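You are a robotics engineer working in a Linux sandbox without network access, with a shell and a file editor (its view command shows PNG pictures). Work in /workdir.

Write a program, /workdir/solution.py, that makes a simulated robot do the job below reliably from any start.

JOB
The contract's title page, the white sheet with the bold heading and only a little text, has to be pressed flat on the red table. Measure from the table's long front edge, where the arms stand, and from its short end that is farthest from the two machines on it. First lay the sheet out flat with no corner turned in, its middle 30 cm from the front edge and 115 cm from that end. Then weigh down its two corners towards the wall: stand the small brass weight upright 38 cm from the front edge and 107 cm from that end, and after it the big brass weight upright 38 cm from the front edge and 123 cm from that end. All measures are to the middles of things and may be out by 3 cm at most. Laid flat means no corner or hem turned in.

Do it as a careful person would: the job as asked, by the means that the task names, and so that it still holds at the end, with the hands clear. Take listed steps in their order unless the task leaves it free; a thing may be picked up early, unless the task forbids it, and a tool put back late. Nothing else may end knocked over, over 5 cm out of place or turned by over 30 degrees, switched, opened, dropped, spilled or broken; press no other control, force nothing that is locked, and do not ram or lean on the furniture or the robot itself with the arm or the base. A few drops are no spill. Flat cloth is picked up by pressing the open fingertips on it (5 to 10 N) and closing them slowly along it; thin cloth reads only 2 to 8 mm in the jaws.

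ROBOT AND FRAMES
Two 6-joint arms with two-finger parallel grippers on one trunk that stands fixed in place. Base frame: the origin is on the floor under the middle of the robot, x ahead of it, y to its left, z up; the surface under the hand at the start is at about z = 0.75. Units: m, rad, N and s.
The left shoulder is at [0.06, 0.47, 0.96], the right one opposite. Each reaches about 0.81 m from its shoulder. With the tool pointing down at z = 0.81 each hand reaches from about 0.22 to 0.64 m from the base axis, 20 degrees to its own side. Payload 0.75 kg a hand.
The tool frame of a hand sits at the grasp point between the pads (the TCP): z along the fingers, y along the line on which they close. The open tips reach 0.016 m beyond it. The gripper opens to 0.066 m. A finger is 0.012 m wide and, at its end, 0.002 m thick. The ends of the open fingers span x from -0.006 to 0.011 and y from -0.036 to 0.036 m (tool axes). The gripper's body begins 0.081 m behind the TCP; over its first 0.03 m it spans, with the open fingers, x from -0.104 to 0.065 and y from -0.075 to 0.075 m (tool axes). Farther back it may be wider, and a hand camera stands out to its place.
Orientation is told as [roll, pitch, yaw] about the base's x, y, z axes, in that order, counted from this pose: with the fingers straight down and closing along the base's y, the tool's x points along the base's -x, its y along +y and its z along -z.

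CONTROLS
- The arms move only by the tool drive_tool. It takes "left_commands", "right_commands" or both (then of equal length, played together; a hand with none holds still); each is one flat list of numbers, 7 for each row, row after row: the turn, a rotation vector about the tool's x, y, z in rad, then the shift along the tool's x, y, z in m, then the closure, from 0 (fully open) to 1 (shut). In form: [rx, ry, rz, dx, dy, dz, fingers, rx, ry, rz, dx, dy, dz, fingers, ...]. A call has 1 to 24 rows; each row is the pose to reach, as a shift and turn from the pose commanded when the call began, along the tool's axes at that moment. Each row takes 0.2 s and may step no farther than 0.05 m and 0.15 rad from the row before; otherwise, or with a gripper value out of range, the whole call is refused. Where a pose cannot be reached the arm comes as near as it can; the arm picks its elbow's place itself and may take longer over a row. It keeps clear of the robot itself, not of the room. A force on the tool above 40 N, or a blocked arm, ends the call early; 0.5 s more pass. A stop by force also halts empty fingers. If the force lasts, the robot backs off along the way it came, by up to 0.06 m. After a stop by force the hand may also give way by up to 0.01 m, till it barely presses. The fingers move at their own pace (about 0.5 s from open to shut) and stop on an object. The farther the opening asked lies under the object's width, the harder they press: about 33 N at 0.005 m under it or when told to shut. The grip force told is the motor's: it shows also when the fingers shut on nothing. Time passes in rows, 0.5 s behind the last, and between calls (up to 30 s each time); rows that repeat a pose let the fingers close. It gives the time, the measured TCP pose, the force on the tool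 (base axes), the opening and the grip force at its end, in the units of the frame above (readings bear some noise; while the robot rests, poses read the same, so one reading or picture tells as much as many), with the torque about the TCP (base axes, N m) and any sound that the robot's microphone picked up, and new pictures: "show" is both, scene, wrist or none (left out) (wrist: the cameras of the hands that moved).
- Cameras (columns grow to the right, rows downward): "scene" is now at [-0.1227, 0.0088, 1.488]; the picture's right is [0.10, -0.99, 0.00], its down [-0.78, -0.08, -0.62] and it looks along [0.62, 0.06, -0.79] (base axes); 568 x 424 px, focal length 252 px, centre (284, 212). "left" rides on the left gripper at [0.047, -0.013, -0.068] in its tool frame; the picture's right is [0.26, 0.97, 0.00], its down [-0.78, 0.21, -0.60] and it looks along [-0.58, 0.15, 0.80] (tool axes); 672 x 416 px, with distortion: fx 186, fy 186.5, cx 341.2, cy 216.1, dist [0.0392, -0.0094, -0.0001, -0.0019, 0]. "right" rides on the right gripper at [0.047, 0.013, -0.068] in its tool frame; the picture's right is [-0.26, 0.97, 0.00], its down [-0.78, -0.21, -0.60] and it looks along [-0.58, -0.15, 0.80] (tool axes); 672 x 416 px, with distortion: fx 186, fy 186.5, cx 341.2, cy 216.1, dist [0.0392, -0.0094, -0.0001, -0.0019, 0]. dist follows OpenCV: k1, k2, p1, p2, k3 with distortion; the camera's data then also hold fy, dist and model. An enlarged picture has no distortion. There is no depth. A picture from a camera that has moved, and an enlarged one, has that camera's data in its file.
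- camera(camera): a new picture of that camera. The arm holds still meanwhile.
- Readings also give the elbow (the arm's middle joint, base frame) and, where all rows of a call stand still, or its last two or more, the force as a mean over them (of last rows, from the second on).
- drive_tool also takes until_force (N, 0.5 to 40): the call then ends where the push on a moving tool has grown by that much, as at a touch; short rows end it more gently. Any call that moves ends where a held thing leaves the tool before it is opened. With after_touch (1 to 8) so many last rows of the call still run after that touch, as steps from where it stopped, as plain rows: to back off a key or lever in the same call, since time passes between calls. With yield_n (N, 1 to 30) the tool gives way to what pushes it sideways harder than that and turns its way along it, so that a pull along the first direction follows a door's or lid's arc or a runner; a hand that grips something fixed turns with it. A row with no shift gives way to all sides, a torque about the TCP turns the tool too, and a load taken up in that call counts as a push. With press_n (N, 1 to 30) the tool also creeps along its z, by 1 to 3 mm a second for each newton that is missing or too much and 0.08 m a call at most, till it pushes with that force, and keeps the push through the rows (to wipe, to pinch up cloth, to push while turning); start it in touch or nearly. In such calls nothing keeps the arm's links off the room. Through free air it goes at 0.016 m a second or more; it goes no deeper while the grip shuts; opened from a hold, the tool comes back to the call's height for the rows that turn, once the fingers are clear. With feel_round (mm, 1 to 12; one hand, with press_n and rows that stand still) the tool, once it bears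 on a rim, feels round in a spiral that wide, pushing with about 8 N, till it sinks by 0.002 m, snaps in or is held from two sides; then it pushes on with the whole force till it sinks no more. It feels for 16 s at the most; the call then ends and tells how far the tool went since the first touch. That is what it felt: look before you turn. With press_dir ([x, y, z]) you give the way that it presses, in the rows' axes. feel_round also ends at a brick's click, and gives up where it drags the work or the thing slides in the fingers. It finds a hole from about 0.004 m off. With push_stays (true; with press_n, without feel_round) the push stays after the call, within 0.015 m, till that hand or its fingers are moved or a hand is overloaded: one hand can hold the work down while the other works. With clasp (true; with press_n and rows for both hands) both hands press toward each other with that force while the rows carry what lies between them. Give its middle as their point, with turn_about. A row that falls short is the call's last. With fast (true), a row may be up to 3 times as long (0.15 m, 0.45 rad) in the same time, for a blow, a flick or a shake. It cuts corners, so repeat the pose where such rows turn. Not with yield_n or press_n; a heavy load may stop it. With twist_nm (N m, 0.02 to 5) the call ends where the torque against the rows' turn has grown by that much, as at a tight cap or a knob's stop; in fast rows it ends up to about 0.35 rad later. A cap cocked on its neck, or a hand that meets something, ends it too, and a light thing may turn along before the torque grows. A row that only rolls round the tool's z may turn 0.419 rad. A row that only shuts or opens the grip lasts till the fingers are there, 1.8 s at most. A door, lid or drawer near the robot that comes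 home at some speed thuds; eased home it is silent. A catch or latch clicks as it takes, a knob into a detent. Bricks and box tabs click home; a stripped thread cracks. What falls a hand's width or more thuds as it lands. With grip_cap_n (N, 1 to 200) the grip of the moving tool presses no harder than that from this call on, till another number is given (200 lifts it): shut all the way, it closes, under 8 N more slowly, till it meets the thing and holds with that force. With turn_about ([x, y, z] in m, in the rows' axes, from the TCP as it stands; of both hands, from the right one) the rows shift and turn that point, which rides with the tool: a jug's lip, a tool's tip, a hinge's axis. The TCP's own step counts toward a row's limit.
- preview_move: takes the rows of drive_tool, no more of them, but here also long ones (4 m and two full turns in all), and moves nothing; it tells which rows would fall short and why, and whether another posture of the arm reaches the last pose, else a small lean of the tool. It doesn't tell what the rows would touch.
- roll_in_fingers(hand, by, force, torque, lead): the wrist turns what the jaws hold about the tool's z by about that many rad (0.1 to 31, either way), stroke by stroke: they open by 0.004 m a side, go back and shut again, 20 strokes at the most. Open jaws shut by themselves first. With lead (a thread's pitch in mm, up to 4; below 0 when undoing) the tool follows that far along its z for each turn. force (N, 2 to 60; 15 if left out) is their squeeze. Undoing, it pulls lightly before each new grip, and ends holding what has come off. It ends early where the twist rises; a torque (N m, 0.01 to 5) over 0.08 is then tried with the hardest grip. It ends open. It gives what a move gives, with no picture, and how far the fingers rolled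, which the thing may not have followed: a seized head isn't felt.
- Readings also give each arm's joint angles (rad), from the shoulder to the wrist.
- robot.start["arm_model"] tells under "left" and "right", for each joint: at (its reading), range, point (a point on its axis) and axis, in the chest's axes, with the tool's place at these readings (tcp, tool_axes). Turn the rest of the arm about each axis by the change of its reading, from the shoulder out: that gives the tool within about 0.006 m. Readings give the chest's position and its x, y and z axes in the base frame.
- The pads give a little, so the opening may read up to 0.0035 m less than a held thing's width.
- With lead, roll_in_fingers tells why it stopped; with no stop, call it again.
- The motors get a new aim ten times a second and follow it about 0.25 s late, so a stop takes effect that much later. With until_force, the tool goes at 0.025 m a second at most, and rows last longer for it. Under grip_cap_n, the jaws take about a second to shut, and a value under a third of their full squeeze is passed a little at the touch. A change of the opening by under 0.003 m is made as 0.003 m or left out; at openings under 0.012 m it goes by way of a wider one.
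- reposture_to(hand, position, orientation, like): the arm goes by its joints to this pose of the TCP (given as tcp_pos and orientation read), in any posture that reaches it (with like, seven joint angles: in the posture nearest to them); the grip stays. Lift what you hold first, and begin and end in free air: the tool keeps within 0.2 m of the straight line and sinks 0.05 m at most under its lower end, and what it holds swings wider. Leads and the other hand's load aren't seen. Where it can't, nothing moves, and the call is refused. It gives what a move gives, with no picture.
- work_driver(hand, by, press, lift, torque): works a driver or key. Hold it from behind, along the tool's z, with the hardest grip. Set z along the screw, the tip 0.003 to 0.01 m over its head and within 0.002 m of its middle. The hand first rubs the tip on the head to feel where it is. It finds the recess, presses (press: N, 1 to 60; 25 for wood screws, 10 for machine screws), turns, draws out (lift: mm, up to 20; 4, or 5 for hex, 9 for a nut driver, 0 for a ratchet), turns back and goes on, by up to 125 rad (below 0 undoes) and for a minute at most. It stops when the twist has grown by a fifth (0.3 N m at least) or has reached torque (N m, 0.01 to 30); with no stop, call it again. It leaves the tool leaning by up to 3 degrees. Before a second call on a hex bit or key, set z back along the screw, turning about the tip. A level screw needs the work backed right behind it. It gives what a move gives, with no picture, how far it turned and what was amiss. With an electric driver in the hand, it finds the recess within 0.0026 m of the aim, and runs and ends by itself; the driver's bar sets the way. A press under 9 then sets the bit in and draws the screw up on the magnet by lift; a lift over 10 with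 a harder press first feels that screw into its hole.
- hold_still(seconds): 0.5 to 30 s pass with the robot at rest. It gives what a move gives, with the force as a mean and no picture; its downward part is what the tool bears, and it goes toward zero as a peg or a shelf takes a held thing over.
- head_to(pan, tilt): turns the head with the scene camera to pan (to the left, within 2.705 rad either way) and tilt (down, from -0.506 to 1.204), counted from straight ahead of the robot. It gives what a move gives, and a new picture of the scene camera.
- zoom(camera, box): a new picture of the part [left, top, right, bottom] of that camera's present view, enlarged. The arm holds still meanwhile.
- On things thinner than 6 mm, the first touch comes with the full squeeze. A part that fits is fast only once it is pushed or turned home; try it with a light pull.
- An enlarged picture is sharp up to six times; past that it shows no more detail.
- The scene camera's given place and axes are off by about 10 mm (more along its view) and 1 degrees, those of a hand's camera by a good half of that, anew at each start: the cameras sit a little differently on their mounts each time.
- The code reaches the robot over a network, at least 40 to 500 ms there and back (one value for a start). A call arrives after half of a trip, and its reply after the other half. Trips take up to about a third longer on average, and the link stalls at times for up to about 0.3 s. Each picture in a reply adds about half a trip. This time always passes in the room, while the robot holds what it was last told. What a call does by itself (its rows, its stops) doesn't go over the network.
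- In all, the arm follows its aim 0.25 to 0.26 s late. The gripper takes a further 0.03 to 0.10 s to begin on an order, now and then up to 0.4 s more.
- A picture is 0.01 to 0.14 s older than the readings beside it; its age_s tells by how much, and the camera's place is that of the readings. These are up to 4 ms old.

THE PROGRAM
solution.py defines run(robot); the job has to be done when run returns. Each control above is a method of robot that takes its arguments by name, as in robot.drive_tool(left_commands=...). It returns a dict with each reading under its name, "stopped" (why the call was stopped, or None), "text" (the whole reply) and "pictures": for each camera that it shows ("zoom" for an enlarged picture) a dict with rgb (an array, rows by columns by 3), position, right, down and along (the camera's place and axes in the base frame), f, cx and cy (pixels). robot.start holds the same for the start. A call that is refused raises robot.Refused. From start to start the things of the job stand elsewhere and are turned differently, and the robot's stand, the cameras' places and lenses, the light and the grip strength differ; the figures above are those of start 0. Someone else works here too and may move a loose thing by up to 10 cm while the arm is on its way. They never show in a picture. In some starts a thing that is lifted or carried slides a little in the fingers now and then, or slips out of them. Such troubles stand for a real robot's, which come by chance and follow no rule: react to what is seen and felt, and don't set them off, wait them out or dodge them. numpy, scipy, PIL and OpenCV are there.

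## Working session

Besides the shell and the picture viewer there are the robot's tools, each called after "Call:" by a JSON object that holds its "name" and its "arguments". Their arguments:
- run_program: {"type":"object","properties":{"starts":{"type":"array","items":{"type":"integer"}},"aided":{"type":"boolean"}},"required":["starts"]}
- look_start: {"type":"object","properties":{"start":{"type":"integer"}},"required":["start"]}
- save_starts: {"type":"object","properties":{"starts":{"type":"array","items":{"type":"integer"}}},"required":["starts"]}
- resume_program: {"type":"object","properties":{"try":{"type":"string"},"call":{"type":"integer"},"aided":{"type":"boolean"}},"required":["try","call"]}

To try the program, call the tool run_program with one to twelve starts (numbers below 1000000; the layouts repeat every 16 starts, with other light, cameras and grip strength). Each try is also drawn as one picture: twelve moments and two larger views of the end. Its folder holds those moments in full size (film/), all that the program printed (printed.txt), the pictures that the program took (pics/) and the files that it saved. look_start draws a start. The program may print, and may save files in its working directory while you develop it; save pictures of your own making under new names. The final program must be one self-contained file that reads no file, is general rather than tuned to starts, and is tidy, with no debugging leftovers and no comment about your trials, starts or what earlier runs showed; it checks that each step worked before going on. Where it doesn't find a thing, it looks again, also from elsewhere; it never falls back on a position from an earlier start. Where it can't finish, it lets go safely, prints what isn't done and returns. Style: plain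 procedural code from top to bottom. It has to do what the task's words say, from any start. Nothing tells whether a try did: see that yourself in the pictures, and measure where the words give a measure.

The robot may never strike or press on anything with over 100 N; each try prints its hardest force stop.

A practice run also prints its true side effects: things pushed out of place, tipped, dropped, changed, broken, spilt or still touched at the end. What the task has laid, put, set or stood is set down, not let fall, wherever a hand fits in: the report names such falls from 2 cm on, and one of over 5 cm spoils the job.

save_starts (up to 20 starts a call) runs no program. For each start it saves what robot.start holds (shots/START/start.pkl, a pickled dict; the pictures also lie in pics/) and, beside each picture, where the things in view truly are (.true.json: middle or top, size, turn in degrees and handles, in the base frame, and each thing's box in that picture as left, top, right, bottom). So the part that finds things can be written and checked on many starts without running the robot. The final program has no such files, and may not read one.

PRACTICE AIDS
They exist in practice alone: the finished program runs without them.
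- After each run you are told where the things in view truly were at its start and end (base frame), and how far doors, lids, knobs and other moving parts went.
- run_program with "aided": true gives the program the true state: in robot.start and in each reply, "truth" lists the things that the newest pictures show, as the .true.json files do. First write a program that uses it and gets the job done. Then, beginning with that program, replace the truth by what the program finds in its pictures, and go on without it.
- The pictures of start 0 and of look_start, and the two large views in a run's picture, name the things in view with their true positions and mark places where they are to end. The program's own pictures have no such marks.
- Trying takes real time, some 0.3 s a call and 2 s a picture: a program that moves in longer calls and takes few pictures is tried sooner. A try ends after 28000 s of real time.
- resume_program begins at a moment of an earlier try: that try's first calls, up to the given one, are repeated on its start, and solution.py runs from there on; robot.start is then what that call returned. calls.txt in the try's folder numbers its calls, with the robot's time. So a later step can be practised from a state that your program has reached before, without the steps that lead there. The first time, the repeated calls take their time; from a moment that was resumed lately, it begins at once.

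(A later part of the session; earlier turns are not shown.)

Call:
{"name": "run_program", "arguments": {"starts": [208,209,210,211,212,213,214,215,216,217,218,219]}}

```text
start 208: the program ran to its end; ended at 510 s after 376 calls; force stops 0; side effects: none; picture: runs/030_start208/film.png
truly, at the start (base frame, m): title contract sheet middle [0.36, 0.34, 0.75], its own corners [[0.54, 0.317, 0.75], [0.442, 0.502, 0.75], [0.18, 0.363, 0.75], [0.278, 0.178, 0.75]], 100% lying open; hundred gram weight middle [0.271, 0.056, 0.767], turned -36.0 degrees; half kilo weight middle [0.274, -0.375, 0.779], turned 162.0 degrees; plain toilet roll middle [0.55, -0.04, 0.799], turned -150.0 degrees; plain toilet roll middle [0.54, -0.16, 0.799], turned 0.0 degrees; plain toilet roll middle [0.67, -0.045, 0.799], turned -80.0 degrees; plain toilet roll middle [0.66, -0.17, 0.799], turned 70.0 degrees
truly, at the end (base frame, m): title contract sheet middle [0.492, 0.17, 0.75], its own corners [[0.64, 0.065, 0.75], [0.641, 0.275, 0.75], [0.344, 0.276, 0.75], [0.343, 0.066, 0.75]], 100% lying open; hundred gram weight middle [0.578, 0.251, 0.767], turned -37.0 degrees; half kilo weight middle [0.586, 0.078, 0.779], turned -136.0 degrees; roll wrapper crank middle [0.596, -0.575, 0.923], turned to 0.0 degrees (shut 0.0, open 360.0); middle contract sheet middle [0.456, 0.687, 0.751], its own corners [[0.42, 0.509, 0.751], [0.612, 0.594, 0.751], [0.492, 0.865, 0.75], [0.3, 0.78, 0.75]], 100% lying open; last contract sheet middle [0.462, 0.69, 0.75], its own corners [[0.455, 0.508, 0.75], [0.631, 0.623, 0.75], [0.469, 0.872, 0.75], [0.293, 0.757, 0.75]], 100% lying open; tissue strip middle [0.72, 0.465, 0.75], its own corners [[0.572, 0.411,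 0.75], [0.872, 0.421, 0.75], [0.868, 0.519, 0.75], [0.568, 0.509, 0.75]], 100% lying open; wrapped toilet roll middle [0.8, 0.34, 0.799], turned -40.0 degrees; roll wrapper turntable middle [0.64, -0.39, 0.807], turned to 0.0 degrees (shut 0.0, open 360.0); banded twin pack middle [0.58, -0.725, 0.799], turned 0.0 degrees; rucksack middle [0.685, 0.956, 0.967], turned 4.0 degrees
truly, parts that move: roll wrapper turntable turns from 0 (shut) to 360 (open) degrees: 0 at the start, 0 to 0 on the way, 0 at the end; roll wrapper crank turns from 0 (shut) to 360 (open) degrees: 0 at the start, 0 to 0 on the way, 0 at the end
The small weight could not be grasped where it was seen; looking again.
Done: the title page lies at its place under both weights.

start 209: the program ran to its end; ended at 297 s after 261 calls; force stops 0; side effects: none; picture: runs/030_start209/film.png
truly, at the start (base frame, m): title contract sheet middle [0.36, 0.34, 0.75], its own corners [[0.54, 0.317, 0.75], [0.442, 0.502, 0.75], [0.18, 0.363, 0.75], [0.278, 0.178, 0.75]], 100% lying open; hundred gram weight middle [0.243, 0.135, 0.767], turned 146.0 degrees; half kilo weight middle [0.229, -0.312, 0.779], turned -17.0 degrees; plain toilet roll middle [0.55, -0.04, 0.799], turned -150.0 degrees; plain toilet roll middle [0.54, -0.16, 0.799], turned 0.0 degrees; plain toilet roll middle [0.67, -0.045, 0.799], turned -80.0 degrees; plain toilet roll middle [0.66, -0.17, 0.799], turned 70.0 degrees
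truly, at the end (base frame, m): title contract sheet middle [0.49, 0.165, 0.75], its own corners [[0.641, 0.064, 0.75], [0.635, 0.274, 0.75], [0.338, 0.266, 0.75], [0.344, 0.056, 0.75]], 100% lying open; hundred gram weight middle [0.569, 0.241, 0.767], turned 136.0 degrees; half kilo weight middle [0.568, 0.086, 0.779], turned 47.0 degrees; roll wrapper crank middle [0.596, -0.575, 0.923], turned to 0.0 degrees (shut 0.0, open 360.0); middle contract sheet middle [0.456, 0.687, 0.751], its own corners [[0.42, 0.509, 0.751], [0.612, 0.594, 0.751], [0.492, 0.865, 0.75], [0.3, 0.78, 0.75]], 100% lying open; last contract sheet middle [0.462, 0.69, 0.75], its own corners [[0.455, 0.508, 0.75], [0.631, 0.623, 0.75], [0.469, 0.872, 0.75], [0.293, 0.757, 0.75]], 100% lying open; tissue strip middle [0.72, 0.465, 0.75], its own corners [[0.572, 0.411, 0.75], [0.872, 0.421, 0.75], [0.868, 0.519, 0.75], [0.568, 0.509, 0.75]], 100% lying open; wrapped toilet roll middle [0.8, 0.34, 0.799], turned -40.0 degrees; roll wrapper turntable middle [0.64, -0.39, 0.807], turned to 0.0 degrees (shut 0.0, open 360.0); banded twin pack middle [0.58, -0.725, 0.799], turned 0.0 degrees; rucksack middle [0.685, 0.956, 0.967], turned 4.0 degrees; wrapped toilet roll middle [0.8, 0.22, 0.799], turned -65.0 degrees
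truly, parts that move: roll wrapper turntable turns from 0 (shut) to 360 (open) degrees: 0 at the start, 0 to 0 on the way, 0 at the end; roll wrapper crank turns from 0 (shut) to 360 (open) degrees: 0 at the start, 0 to 0 on the way, 0 at the end
Done: the title page lies at its place under both weights.

start 210: the program ran to its end; ended at 549 s after 432 calls; force stops 0; side effects: none; picture: runs/030_start210/film.png
truly, at the start (base frame, m): title contract sheet middle [0.41, 0.34, 0.75], its own corners [[0.59, 0.317, 0.75], [0.492, 0.502, 0.75], [0.23, 0.363, 0.75], [0.328, 0.178, 0.75]], 100% lying open; hundred gram weight middle [0.299, 0.111, 0.767], turned 88.0 degrees; half kilo weight middle [0.274, -0.178, 0.779], turned 77.0 degrees; plain toilet roll middle [0.6, -0.04, 0.799], turned -150.0 degrees; plain toilet roll middle [0.59, -0.16, 0.799], turned 0.0 degrees; middle contract sheet middle [0.506, 0.687, 0.751], its own corners [[0.47, 0.509, 0.751], [0.662, 0.594, 0.751], [0.542, 0.865, 0.75], [0.35, 0.78, 0.75]], 100% lying open; last contract sheet middle [0.512, 0.69, 0.75], its own corners [[0.505, 0.508, 0.75], [0.681, 0.623, 0.75], [0.519, 0.872, 0.75], [0.343, 0.757, 0.75]], 100% lying open
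truly, at the end (base frame, m): title contract sheet middle [0.538, 0.166, 0.75], its own corners [[0.687, 0.063, 0.75], [0.685, 0.273, 0.75], [0.388, 0.27, 0.75], [0.39, 0.06, 0.75]], 100% lying open; hundred gram weight middle [0.622, 0.247, 0.767], turned 81.0 degrees; half kilo weight middle [0.623, 0.092, 0.779], turned 146.0 degrees; middle contract sheet middle [0.506, 0.687, 0.751], its own corners [[0.47, 0.509, 0.751], [0.662, 0.594, 0.751], [0.542, 0.865, 0.75], [0.35, 0.78, 0.75]], 100% lying open; last contract sheet middle [0.512, 0.69, 0.75], its own corners [[0.505, 0.508, 0.75], [0.681, 0.623, 0.75], [0.519, 0.872, 0.75], [0.343, 0.757, 0.75]], 100% lying open; roll wrapper crank middle [0.646, -0.575, 0.923], turned to 0.0 degrees (shut 0.0, open 360.0); tissue strip middle [0.77, 0.465, 0.75], its own corners [[0.622, 0.411, 0.75], [0.922, 0.421, 0.75], [0.918, 0.519, 0.75], [0.618, 0.509, 0.75]], 100% lying open; wrapped toilet roll middle [0.85, 0.34, 0.799], turned -40.0 degrees; roll wrapper turntable middle [0.69, -0.39, 0.807], turned to 0.0 degrees (shut 0.0, open 360.0); banded twin pack middle [0.63, -0.725, 0.799], turned 0.0 degrees
truly, parts that move: roll wrapper turntable turns from 0 (shut) to 360 (open) degrees: 0 at the start, 0 to 0 on the way, 0 at the end; roll wrapper crank turns from 0 (shut) to 360 (open) degrees: 0 at the start, 0 to 0 on the way, 0 at the end
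Setting the big weight down to take it anew: stopped in row 3 (left hand): the held thing left the tool; the commanded pose is now the measured one.
Done: the title page lies at its place under both weights.

start 211: the program ran to its end; ended at 514 s after 447 calls; force stops 0; side effects: none; picture: runs/030_start211/film.png
truly, at the start (base frame, m): title contract sheet middle [0.36, 0.34, 0.75], its own corners [[0.54, 0.317, 0.75], [0.442, 0.502, 0.75], [0.18, 0.363, 0.75], [0.278, 0.178, 0.75]], 100% lying open; hundred gram weight middle [0.286, 0.075, 0.767], turned 153.0 degrees; half kilo weight middle [0.31, -0.41, 0.779], turned -107.0 degrees; plain toilet roll middle [0.55, -0.04, 0.799], turned -150.0 degrees; plain toilet roll middle [0.54, -0.16, 0.799], turned 0.0 degrees; plain toilet roll middle [0.67, -0.045, 0.799], turned -80.0 degrees; plain toilet roll middle [0.66, -0.17, 0.799], turned 70.0 degrees
truly, at the end (base frame, m): title contract sheet middle [0.488, 0.158, 0.75], its own corners [[0.641, 0.06, 0.75], [0.632, 0.269, 0.75], [0.335, 0.257, 0.75], [0.344, 0.047, 0.75]], 100% lying open; hundred gram weight middle [0.579, 0.246, 0.767], turned 145.0 degrees; half kilo weight middle [0.574, 0.086, 0.779], turned -30.0 degrees; roll wrapper crank middle [0.596, -0.575, 0.923], turned to 0.0 degrees (shut 0.0, open 360.0); middle contract sheet middle [0.456, 0.687, 0.751], its own corners [[0.42, 0.509, 0.751], [0.612, 0.594, 0.751], [0.492, 0.865, 0.75], [0.3, 0.78, 0.75]], 100% lying open; last contract sheet middle [0.462, 0.69, 0.75], its own corners [[0.455, 0.508, 0.75], [0.631, 0.623, 0.75], [0.469, 0.872, 0.75], [0.293, 0.757, 0.75]], 100% lying open; tissue strip middle [0.72, 0.465, 0.75],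 its own corners [[0.572, 0.411, 0.75], [0.872, 0.421, 0.75], [0.868, 0.519, 0.75], [0.568, 0.509, 0.75]], 100% lying open; wrapped toilet roll middle [0.8, 0.34, 0.799], turned -40.0 degrees; roll wrapper turntable middle [0.64, -0.39, 0.807], turned to 0.0 degrees (shut 0.0, open 360.0); banded twin pack middle [0.58, -0.725, 0.799], turned 0.0 degrees; rucksack middle [0.685, 0.956, 0.967], turned 4.0 degrees; wrapped toilet roll middle [0.8, 0.22, 0.799], turned -65.0 degrees
truly, parts that move: roll wrapper turntable turns from 0 (shut) to 360 (open) degrees: 0 at the start, 0 to 0 on the way, 0 at the end; roll wrapper crank turns from 0 (shut) to 360 (open) degrees: 0 at the start, 0 to 0 on the way, 0 at the end
Setting the small weight down to take it anew: it shifted in the fingers or the arm fell short.
Setting the small weight down to take it anew: it shifted in the fingers or the arm fell short.
Setting the big weight down to take it anew: it shifted in the fingers or the arm fell short.
Setting the big weight down to take it anew: stopped in row 5 (left hand): the held thing left the tool; the commanded pose is now the measured one.
Done: the title page lies at its place under both weights.

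start 212: the program ran to its end; ended at 410 s after 321 calls; force stops 0; side effects: none; picture: runs/030_start212/film.png
truly, at the start (base frame, m): title contract sheet middle [0.36, 0.29, 0.75], its own corners [[0.54, 0.267, 0.75], [0.442, 0.452, 0.75], [0.18, 0.313, 0.75], [0.278, 0.128, 0.75]], 100% lying open; hundred gram weight middle [0.277, 0.067, 0.767], turned -1.0 degrees; half kilo weight middle [0.304, -0.3, 0.779], turned 7.0 degrees; plain toilet roll middle [0.55, -0.09, 0.799], turned -150.0 degrees; plain toilet roll middle [0.54, -0.21, 0.799], turned 0.0 degrees; plain toilet roll middle [0.67, -0.095, 0.799], turned -80.0 degrees; plain toilet roll middle [0.66, -0.22, 0.799], turned 70.0 degrees
truly, at the end (base frame, m): title contract sheet middle [0.49, 0.109, 0.75], its own corners [[0.639, 0.006, 0.75], [0.637, 0.216, 0.75], [0.34, 0.213, 0.75], [0.342, 0.003, 0.75]], 100% lying open; hundred gram weight middle [0.576, 0.195, 0.767], turned -14.0 degrees; half kilo weight middle [0.57, 0.039, 0.779], turned 56.0 degrees; last contract sheet middle [0.462, 0.64, 0.75], its own corners [[0.455, 0.458, 0.75], [0.631, 0.573, 0.75], [0.469, 0.822, 0.75], [0.293, 0.707, 0.75]], 100% lying open; middle contract sheet middle [0.456, 0.637, 0.751], its own corners [[0.42, 0.459, 0.751], [0.612, 0.544, 0.751], [0.492, 0.815, 0.75], [0.3, 0.73, 0.75]], 100% lying open; roll wrapper crank middle [0.596, -0.625, 0.923], turned to 0.0 degrees (shut 0.0, open 360.0); tissue strip middle [0.72, 0.415, 0.75], its own corners [[0.572, 0.361, 0.75], [0.872, 0.371, 0.75], [0.868, 0.469, 0.75], [0.568, 0.459, 0.75]], 100% lying open; roll wrapper turntable middle [0.64, -0.44, 0.807], turned to 0.0 degrees (shut 0.0, open 360.0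); rucksack middle [0.685, 0.906, 0.967], turned 4.0 degrees; wrapped toilet roll middle [0.8, 0.29, 0.799], turned -40.0 degrees; plain toilet roll middle [0.54, -0.21, 0.799], turned 0.0 degrees; banded twin pack middle [0.58, -0.775, 0.799], turned 0.0 degrees
truly, parts that move: roll wrapper turntable turns from 0 (shut) to 360 (open) degrees: 0 at the start, 0 to 0 on the way, 0 at the end; roll wrapper crank turns from 0 (shut) to 360 (open) degrees: 0 at the start, 0 to 0 on the way, 0 at the end
The big weight could not be grasped where it was seen; looking again.
Done: the title page lies at its place under both weights.

start 213: the program ran to its end; ended at 335 s after 305 calls; force stops 0; side effects: none; picture: runs/030_start213/film.png
truly, at the start (base frame, m): title contract sheet middle [0.36, 0.39, 0.75], its own corners [[0.54, 0.367, 0.75], [0.442, 0.552, 0.75], [0.18, 0.413, 0.75], [0.278, 0.228, 0.75]], 100% lying open; hundred gram weight middle [0.279, 0.086, 0.767], turned 1.0 degrees; half kilo weight middle [0.297, -0.337, 0.779], turned 95.0 degrees; plain toilet roll middle [0.55, 0.01, 0.799], turned -150.0 degrees; plain toilet roll middle [0.54, -0.11, 0.799], turned 0.0 degrees; plain toilet roll middle [0.67, 0.005, 0.799], turned -80.0 degrees; plain toilet roll middle [0.66, -0.12, 0.799], turned 70.0 degrees; middle contract sheet middle [0.456, 0.737, 0.751], its own corners [[0.42, 0.559, 0.751], [0.612, 0.644, 0.751], [0.492, 0.915, 0.75], [0.3, 0.83, 0.75]], 100% lying open; last contract sheet middle [0.462, 0.74, 0.75], its own corners [[0.455, 0.558, 0.75], [0.631, 0.673, 0.75], [0.469, 0.922, 0.75], [0.293, 0.807, 0.75]], 100% lying open; tissue strip middle [0.72, 0.515, 0.75], its own corners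 [[0.572, 0.461, 0.75], [0.872, 0.471, 0.75], [0.868, 0.569, 0.75], [0.568, 0.559, 0.75]], 100% lying open; wrapped toilet roll middle [0.8, 0.39, 0.799], turned -40.0 degrees
truly, at the end (base frame, m): title contract sheet middle [0.489, 0.212, 0.75], its own corners [[0.639, 0.11, 0.75], [0.635, 0.32, 0.75], [0.338, 0.314, 0.75], [0.342, 0.105, 0.75]], 100% lying open; hundred gram weight middle [0.574, 0.3, 0.767], turned -4.0 degrees; half kilo weight middle [0.577, 0.138, 0.779], turned 154.0 degrees; roll wrapper crank middle [0.596, -0.525, 0.923], turned to 0.0 degrees (shut 0.0, open 360.0); tissue strip middle [0.72, 0.515, 0.75], its own corners [[0.572, 0.461, 0.75], [0.872, 0.471, 0.75], [0.868, 0.569, 0.75], [0.568, 0.559, 0.75]], 100% lying open; middle contract sheet middle [0.456, 0.737, 0.751], its own corners [[0.42, 0.559, 0.751], [0.612, 0.644, 0.751], [0.492, 0.915, 0.75], [0.3, 0.83, 0.75]], 100% lying open; last contract sheet middle [0.462, 0.74, 0.75], its own corners [[0.455, 0.558, 0.75], [0.631, 0.673, 0.75], [0.469, 0.922, 0.75], [0.293, 0.807, 0.75]], 100% lying open; wrapped toilet roll middle [0.8, 0.39, 0.799], turned -40.0 degrees; banded twin pack middle [0.58, -0.675, 0.799], turned 0.0 degrees; roll wrapper turntable middle [0.64, -0.34, 0.807], turned to 0.0 degrees (shut 0.0, open 360.0); wrapped toilet roll middle [0.8, 0.27, 0.799], turned -65.0 degrees; banded twin pack middle [0.58, -0.79, 0.799], turned 0.0 degrees
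truly, parts that move: roll wrapper turntable turns from 0 (shut) to 360 (open) degrees: 0 at the start, 0 to 0 on the way, 0 at the end; roll wrapper crank turns from 0 (shut) to 360 (open) degrees: 0 at the start, 0 to 0 on the way, 0 at the end
Setting the big weight down to take it anew: stopped in row 5 (left hand): the held thing left the tool; the commanded pose is now the measured one.
Done: the title page lies at its place under both weights.

start 214: the program ran to its end; ended at 375 s after 301 calls; force stops 0; side effects: none; picture: runs/030_start214/film.png
truly, at the start (base frame, m): title contract sheet middle [0.36, 0.34, 0.75], its own corners [[0.54, 0.317, 0.75], [0.442, 0.502, 0.75], [0.18, 0.363, 0.75], [0.278, 0.178, 0.75]], 100% lying open; hundred gram weight middle [0.254, 0.139, 0.767], turned -78.0 degrees; half kilo weight middle [0.273, -0.357, 0.779], turned 130.0 degrees; plain toilet roll middle [0.55, -0.04, 0.799], turned -150.0 degrees; plain toilet roll middle [0.54, -0.16, 0.799], turned 0.0 degrees; plain toilet roll middle [0.67, -0.045, 0.799], turned -80.0 degrees; plain toilet roll middle [0.66, -0.17, 0.799], turned 70.0 degrees; tissue strip middle [0.72, 0.465, 0.75], its own corners [[0.572, 0.411, 0.75], [0.872, 0.421, 0.75], [0.868, 0.519, 0.75], [0.568, 0.509, 0.75]], 100% lying open; wrapped toilet roll middle [0.8, 0.34, 0.799], turned -40.0 degrees; middle contract sheet middle [0.456, 0.687, 0.751], its own corners [[0.42, 0.509, 0.751], [0.612, 0.594, 0.751], [0.492, 0.865, 0.75], [0.3, 0.78, 0.75]], 100% lying open; last contract sheet middle [0.462, 0.69, 0.75], its own corners [[0.455, 0.508, 0.75], [0.631, 0.623, 0.75], [0.469, 0.872, 0.75], [0.293, 0.757, 0.75]], 100% lying open; wrapped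 toilet roll middle [0.8, 0.22, 0.799], turned -65.0 degrees
truly, at the end (base frame, m): title contract sheet middle [0.488, 0.168, 0.75], its own corners [[0.638, 0.065, 0.75], [0.635, 0.275, 0.75], [0.338, 0.271, 0.75], [0.341, 0.061, 0.75]], 100% lying open; hundred gram weight middle [0.577, 0.251, 0.767], turned -87.0 degrees; half kilo weight middle [0.576, 0.088, 0.779], turned -176.0 degrees; roll wrapper crank middle [0.596, -0.575, 0.923], turned to 0.0 degrees (shut 0.0, open 360.0); middle contract sheet middle [0.456, 0.687, 0.751], its own corners [[0.42, 0.509, 0.751], [0.612, 0.594, 0.751], [0.492, 0.865, 0.75], [0.3, 0.78, 0.75]], 100% lying open; last contract sheet middle [0.462, 0.69, 0.75], its own corners [[0.455, 0.508, 0.75], [0.631, 0.623, 0.75], [0.469, 0.872, 0.75], [0.293, 0.757, 0.75]], 100% lying open; tissue strip middle [0.72, 0.465, 0.75], its own corners [[0.572, 0.411, 0.75], [0.872, 0.421, 0.75], [0.868, 0.519, 0.75], [0.568, 0.509, 0.75]], 100% lying open; wrapped toilet roll middle [0.8, 0.34, 0.799], turned -40.0 degrees; roll wrapper turntable middle [0.64, -0.39, 0.807], turned to 0.0 degrees (shut 0.0, open 360.0); banded twin pack middle [0.58, -0.725, 0.799], turned 0.0 degrees; rucksack middle [0.685, 0.956, 0.967], turned 4.0 degrees
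truly, parts that move: roll wrapper turntable turns from 0 (shut) to 360 (open) degrees: 0 at the start, 0 to 0 on the way, 0 at the end; roll wrapper crank turns from 0 (shut) to 360 (open) degrees: 0 at the start, 0 to 0 on the way, 0 at the end
Setting the big weight down to take it anew: it shifted in the fingers or the arm fell short.
Done: the title page lies at its place under both weights.

start 215: the program ran to its end; ended at 428 s after 315 calls; force stops 0; side effects: none; picture: runs/030_start215/film.png
truly, at the start (base frame, m): title contract sheet middle [0.36, 0.34, 0.75], its own corners [[0.54, 0.317, 0.75], [0.442, 0.502, 0.75], [0.18, 0.363, 0.75], [0.278, 0.178, 0.75]], 100% lying open; hundred gram weight middle [0.278, 0.08, 0.767], turned 173.0 degrees; half kilo weight middle [0.288, -0.253, 0.779], turned -75.0 degrees; plain toilet roll middle [0.55, -0.04, 0.799], turned -150.0 degrees; plain toilet roll middle [0.54, -0.16, 0.799], turned 0.0 degrees; plain toilet roll middle [0.67, -0.045, 0.799], turned -80.0 degrees; plain toilet roll middle [0.66, -0.17, 0.799], turned 70.0 degrees
truly, at the end (base frame, m): title contract sheet middle [0.494, 0.162, 0.75], its own corners [[0.646, 0.062, 0.75], [0.639, 0.271, 0.75], [0.342, 0.262, 0.75], [0.349, 0.052, 0.75]], 100% lying open; hundred gram weight middle [0.572, 0.246, 0.767], turned -179.0 degrees; half kilo weight middle [0.563, 0.093, 0.779], turned -16.0 degrees; roll wrapper crank middle [0.596, -0.575, 0.923], turned to 0.0 degrees (shut 0.0, open 360.0); middle contract sheet middle [0.456, 0.687, 0.751], its own corners [[0.42, 0.509, 0.751], [0.612, 0.594, 0.751], [0.492, 0.865, 0.75], [0.3, 0.78, 0.75]], 100% lying open; last contract sheet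 middle [0.462, 0.69, 0.75], its own corners [[0.455, 0.508, 0.75], [0.631, 0.623, 0.75], [0.469, 0.872, 0.75], [0.293, 0.757, 0.75]], 100% lying open; tissue strip middle [0.72, 0.465, 0.75], its own corners [[0.572, 0.411, 0.75], [0.872, 0.421, 0.75], [0.868, 0.519, 0.75], [0.568, 0.509, 0.75]], 100% lying open; wrapped toilet roll middle [0.8, 0.34, 0.799], turned -40.0 degrees; roll wrapper turntable middle [0.64, -0.39, 0.807], turned to 0.0 degrees (shut 0.0, open 360.0); banded twin pack middle [0.58, -0.725, 0.799], turned 0.0 degrees; rucksack middle [0.685, 0.956, 0.967], turned 4.0 degrees; wrapped toilet roll middle [0.8, 0.22, 0.799], turned -65.0 degrees
truly, parts that move: roll wrapper turntable turns from 0 (shut) to 360 (open) degrees: 0 at the start, 0 to 0 on the way, 0 at the end; roll wrapper crank turns from 0 (shut) to 360 (open) degrees: 0 at the start, 0 to 0 on the way, 0 at the end
The small weight could not be grasped where it was seen; looking again.
Done: the title page lies at its place under both weights.

start 216: the program ran to its end; ended at 387 s after 281 calls; force stops 0; side effects: none; picture: runs/030_start216/film.png
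truly, at the start (base frame, m): title contract sheet middle [0.36, 0.29, 0.75], its own corners [[0.54, 0.267, 0.75], [0.442, 0.452, 0.75], [0.18, 0.313, 0.75], [0.278, 0.128, 0.75]], 100% lying open; hundred gram weight middle [0.227, 0.043, 0.767], turned 44.0 degrees; half kilo weight middle [0.248, -0.294, 0.779], turned -10.0 degrees; plain toilet roll middle [0.55, -0.09, 0.799], turned -150.0 degrees; plain toilet roll middle [0.54, -0.21, 0.799], turned 0.0 degrees
truly, at the end (base frame, m): title contract sheet middle [0.492, 0.111, 0.75], its own corners [[0.641, 0.006, 0.75], [0.641, 0.216, 0.75], [0.344, 0.216, 0.75], [0.344, 0.006, 0.75]], 100% lying open; hundred gram weight middle [0.574, 0.194, 0.767], turned 32.0 degrees; half kilo weight middle [0.571, 0.039, 0.779], turned 43.0 degrees; last contract sheet middle [0.462, 0.64, 0.75], its own corners [[0.455, 0.458, 0.75], [0.631, 0.573, 0.75], [0.469, 0.822, 0.75], [0.293, 0.707, 0.75]], 100% lying open; middle contract sheet middle [0.456, 0.637, 0.751], its own corners [[0.42, 0.459, 0.751], [0.612, 0.544, 0.751], [0.492, 0.815, 0.75], [0.3, 0.73, 0.75]], 100% lying open; roll wrapper crank middle [0.596, -0.625, 0.923], turned to 0.0 degrees (shut 0.0, open 360.0); tissue strip middle [0.72, 0.415, 0.75], its own corners [[0.572, 0.361, 0.75], [0.872, 0.371, 0.75], [0.868, 0.469, 0.75], [0.568, 0.459, 0.75]], 100% lying open; roll wrapper turntable middle [0.64, -0.44, 0.807], turned to 0.0 degrees (shut 0.0, open 360.0); rucksack middle [0.685, 0.906, 0.967], turned 4.0 degrees; wrapped toilet roll middle [0.8, 0.29, 0.799], turned -40.0 degrees; plain toilet roll middle [0.54, -0.21, 0.799], turned 0.0 degrees; banded twin pack middle [0.58, -0.775, 0.799], turned 0.0 degrees
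truly, parts that move: roll wrapper turntable turns from 0 (shut) to 360 (open) degrees: 0 at the start, 0 to 0 on the way, 0 at the end; roll wrapper crank turns from 0 (shut) to 360 (open) degrees: 0 at the start, 0 to 0 on the way, 0 at the end
Done: the title page lies at its place under both weights.

start 217: the program ran to its end; ended at 317 s after 300 calls; force stops 0; side effects: none; picture: runs/030_start217/film.png
truly, at the start (base frame, m): title contract sheet middle [0.36, 0.34, 0.75], its own corners [[0.54, 0.317, 0.75], [0.442, 0.502, 0.75], [0.18, 0.363, 0.75], [0.278, 0.178, 0.75]], 100% lying open; hundred gram weight middle [0.268, 0.084, 0.767], turned -123.0 degrees; half kilo weight middle [0.272, -0.243, 0.779], turned 57.0 degrees; plain toilet roll middle [0.55, -0.04, 0.799], turned -150.0 degrees; plain toilet roll middle [0.54, -0.16, 0.799], turned 0.0 degrees; plain toilet roll middle [0.67, -0.045, 0.799], turned -80.0 degrees; plain toilet roll middle [0.66, -0.17, 0.799], turned 70.0 degrees
truly, at the end (base frame, m): title contract sheet middle [0.492, 0.163, 0.75], its own corners [[0.641, 0.058, 0.75], [0.641, 0.268, 0.75], [0.344, 0.268, 0.75], [0.344, 0.058, 0.75]], 100% lying open; hundred gram weight middle [0.576, 0.246, 0.767], turned -135.0 degrees; half kilo weight middle [0.578, 0.083, 0.779], turned 108.0 degrees; roll wrapper crank middle [0.596, -0.575, 0.923], turned to 0.0 degrees (shut 0.0, open 360.0); middle contract sheet middle [0.456, 0.687, 0.751], its own corners [[0.42, 0.509, 0.751], [0.612, 0.594, 0.751], [0.492, 0.865, 0.75], [0.3, 0.78, 0.75]], 100% lying open; last contract sheet middle [0.462, 0.69, 0.75], its own corners [[0.455, 0.508, 0.75], [0.631, 0.623, 0.75],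 [0.469, 0.872, 0.75], [0.293, 0.757, 0.75]], 100% lying open; tissue strip middle [0.72, 0.465, 0.75], its own corners [[0.572, 0.411, 0.75], [0.872, 0.421, 0.75], [0.868, 0.519, 0.75], [0.568, 0.509, 0.75]], 100% lying open; wrapped toilet roll middle [0.8, 0.34, 0.799], turned -40.0 degrees; roll wrapper turntable middle [0.64, -0.39, 0.807], turned to 0.0 degrees (shut 0.0, open 360.0); banded twin pack middle [0.58, -0.725, 0.799], turned 0.0 degrees; rucksack middle [0.685, 0.956, 0.967], turned 4.0 degrees; wrapped toilet roll middle [0.8, 0.22, 0.799], turned -65.0 degrees
truly, parts that move: roll wrapper turntable turns from 0 (shut) to 360 (open) degrees: 0 at the start, 0 to 0 on the way, 0 at the end; roll wrapper crank turns from 0 (shut) to 360 (open) degrees: 0 at the start, 0 to 0 on the way, 0 at the end
The small weight could not be grasped where it was seen; looking again.
Setting the big weight down to take it anew: it shifted in the fingers or the arm fell short.
Done: the title page lies at its place under both weights.

start 218: the program ran to its end; ended at 353 s after 272 calls; force stops 0; side effects: none; picture: runs/030_start218/film.png
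truly, at the start (base frame, m): title contract sheet middle [0.36, 0.34, 0.75], its own corners [[0.54, 0.317, 0.75], [0.442, 0.502, 0.75], [0.18, 0.363, 0.75], [0.278, 0.178, 0.75]], 100% lying open; hundred gram weight middle [0.279, 0.041, 0.767], turned -156.0 degrees; half kilo weight middle [0.263, -0.161, 0.779], turned -120.0 degrees; plain toilet roll middle [0.55, -0.04, 0.799], turned -150.0 degrees; plain toilet roll middle [0.54, -0.16, 0.799], turned 0.0 degrees; plain toilet roll middle [0.67, -0.045, 0.799], turned -80.0 degrees; plain toilet roll middle [0.66, -0.17, 0.799], turned 70.0 degrees; tissue strip middle [0.72, 0.465, 0.75], its own corners [[0.572, 0.411, 0.75], [0.872, 0.421, 0.75], [0.868, 0.519, 0.75], [0.568, 0.509, 0.75]], 100% lying open; wrapped toilet roll middle [0.8, 0.34, 0.799], turned -40.0 degrees; middle contract sheet middle [0.456, 0.687, 0.751], its own corners [[0.42, 0.509, 0.751], [0.612, 0.594, 0.751], [0.492, 0.865, 0.75], [0.3, 0.78, 0.75]], 100% lying open; last contract sheet middle [0.462, 0.69, 0.75], its own corners [[0.455, 0.508, 0.75], [0.631, 0.623, 0.75], [0.469, 0.872, 0.75], [0.293, 0.757, 0.75]], 100% lying open
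truly, at the end (base frame, m): title contract sheet middle [0.493, 0.171, 0.75], its own corners [[0.641, 0.065, 0.75], [0.643, 0.275, 0.75], [0.346, 0.278, 0.75], [0.344, 0.068, 0.75]], 100% lying open; hundred gram weight middle [0.57, 0.237, 0.767], turned -160.0 degrees; half kilo weight middle [0.564, 0.086, 0.779], turned -62.0 degrees; roll wrapper crank middle [0.596, -0.575, 0.923], turned to 0.0 degrees (shut 0.0, open 360.0); middle contract sheet middle [0.456, 0.687, 0.751], its own corners [[0.42, 0.509, 0.751], [0.612, 0.594, 0.751], [0.492, 0.865, 0.75], [0.3, 0.78, 0.75]], 100% lying open; last contract sheet middle [0.462, 0.69, 0.75], its own corners [[0.455, 0.508, 0.75], [0.631, 0.623, 0.75], [0.469, 0.872, 0.75], [0.293, 0.757, 0.75]], 100% lying open; tissue strip middle [0.72, 0.465, 0.75], its own corners [[0.572, 0.411, 0.75], [0.872, 0.421, 0.75], [0.868, 0.519, 0.75], [0.568, 0.509, 0.75]], 100% lying open; wrapped toilet roll middle [0.8, 0.34, 0.799], turned -40.0 degrees; roll wrapper turntable middle [0.64, -0.39, 0.807], turned to 0.0 degrees (shut 0.0, open 360.0); banded twin pack middle [0.58, -0.725, 0.799], turned 0.0 degrees; rucksack middle [0.685, 0.956, 0.967], turned 4.0 degrees; wrapped toilet roll middle [0.8, 0.22, 0.799], turned -65.0 degrees
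truly, parts that move: roll wrapper turntable turns from 0 (shut) to 360 (open) degrees: 0 at the start, 0 to 0 on the way, 0 at the end; roll wrapper crank turns from 0 (shut) to 360 (open) degrees: 0 at the start, 0 to 0 on the way, 0 at the end
Done: the title page lies at its place under both weights.

start 219: the program ran to its end; ended at 478 s after 360 calls; force stops 0; side effects: none; picture: runs/030_start219/film.png
truly, at the start (base frame, m): title contract sheet middle [0.36, 0.34, 0.75], its own corners [[0.54, 0.317, 0.75], [0.442, 0.502, 0.75], [0.18, 0.363, 0.75], [0.278, 0.178, 0.75]], 100% lying open; hundred gram weight middle [0.233, 0.102, 0.767], turned -134.0 degrees; half kilo weight middle [0.26, -0.195, 0.779], turned -150.0 degrees; plain toilet roll middle [0.55, -0.04, 0.799], turned -150.0 degrees; plain toilet roll middle [0.54, -0.16, 0.799], turned 0.0 degrees
truly, at the end (base frame, m): title contract sheet middle [0.494, 0.162, 0.75], its own corners [[0.647, 0.063, 0.75], [0.638, 0.273, 0.75], [0.342, 0.26, 0.75], [0.351, 0.05, 0.75]], 100% lying open; hundred gram weight middle [0.574, 0.244, 0.767], turned -153.0 degrees; half kilo weight middle [0.572, 0.087, 0.779], turned -92.0 degrees; roll wrapper crank middle [0.596, -0.575, 0.923], turned to 0.0 degrees (shut 0.0, open 360.0); middle contract sheet middle [0.456, 0.687, 0.751], its own corners [[0.42, 0.509, 0.751], [0.612, 0.594, 0.751], [0.492, 0.865, 0.75], [0.3, 0.78, 0.75]], 100% lying open; last contract sheet middle [0.462, 0.69, 0.75], its own corners [[0.455, 0.508, 0.75], [0.631, 0.623, 0.75], [0.469, 0.872, 0.75], [0.293, 0.757, 0.75]], 100% lying open; tissue strip middle [0.72, 0.465, 0.75], its own corners [[0.572, 0.411, 0.75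], [0.872, 0.421, 0.75], [0.868, 0.519, 0.75], [0.568, 0.509, 0.75]], 100% lying open; wrapped toilet roll middle [0.8, 0.34, 0.799], turned -40.0 degrees; roll wrapper turntable middle [0.64, -0.39, 0.807], turned to 0.0 degrees (shut 0.0, open 360.0); banded twin pack middle [0.58, -0.725, 0.799], turned 0.0 degrees; rucksack middle [0.685, 0.956, 0.967], turned 4.0 degrees; wrapped toilet roll middle [0.8, 0.22, 0.799], turned -65.0 degrees
truly, parts that move: roll wrapper turntable turns from 0 (shut) to 360 (open) degrees: 0 at the start, 0 to 0 on the way, 0 at the end; roll wrapper crank turns from 0 (shut) to 360 (open) degrees: 0 at the start, 0 to 0 on the way, 0 at the end
Setting the small weight down to take it anew: stopped in row 4 (left hand): the held thing left the tool; the commanded pose is now the measured one.
Done: the title page lies at its place under both weights.
```

```bash
cd /workdir && tail -42 runs/030_start208/calls.txt | cut -c1-200; python3 - <<'P'
import glob,json,numpy as np
from PIL import Image,ImageDraw
tiles=[]
for s in range(208,220):
    fs=sorted(glob.glob(f'/workdir/runs/030_start{s}/pics/*zoom*.png'))
    im=Image.open(fs[-1]).convert('RGB'); im.thumbnail((330,330)); ImageDraw.Draw(im).text((4,4),str(s),fill=(255,255,0)); tiles.append(im)
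W=Image.new('RGB',(4*330,3*330))
for i,t in enumerate(tiles): W.paste(t,(i%4*330,i//4*330))
W.save('/workdir/pics/ends030.png')
P
```

```text
335 456.2 s drive_tool
336 457.3 s drive_tool
337 459.2 s drive_tool
338 459.5 s camera
339 461.6 s drive_tool
340 463.4 s drive_tool
341 465.0 s drive_tool
342 465.4 s camera
343 467.2 s drive_tool
344 467.5 s camera
345 469.3 s drive_tool
346 469.7 s camera
347 471.5 s drive_tool
348 471.8 s camera
349 473.6 s drive_tool
350 474.0 s camera
351 475.8 s drive_tool
352 476.1 s camera
353 478.0 s drive_tool
354 478.3 s camera
355 480.1 s drive_tool
356 480.5 s camera
357 482.4 s drive_tool
358 482.7 s camera
359 484.6 s drive_tool
360 484.9 s camera
361 486.6 s drive_tool
362 486.9 s camera
363 488.5 s drive_tool
364 493.2 s drive_tool
365 494.2 s drive_tool
366 496.1 s drive_tool
367 498.7 s drive_tool
368 500.5 s drive_tool
369 503.2 s drive_tool
370 506.2 s drive_tool
371 506.6 s zoom
372 507.1 s zoom
373 507.6 s zoom
374 508.7 s zoom
375 509.2 s zoom
376 509.8 s zoom
```

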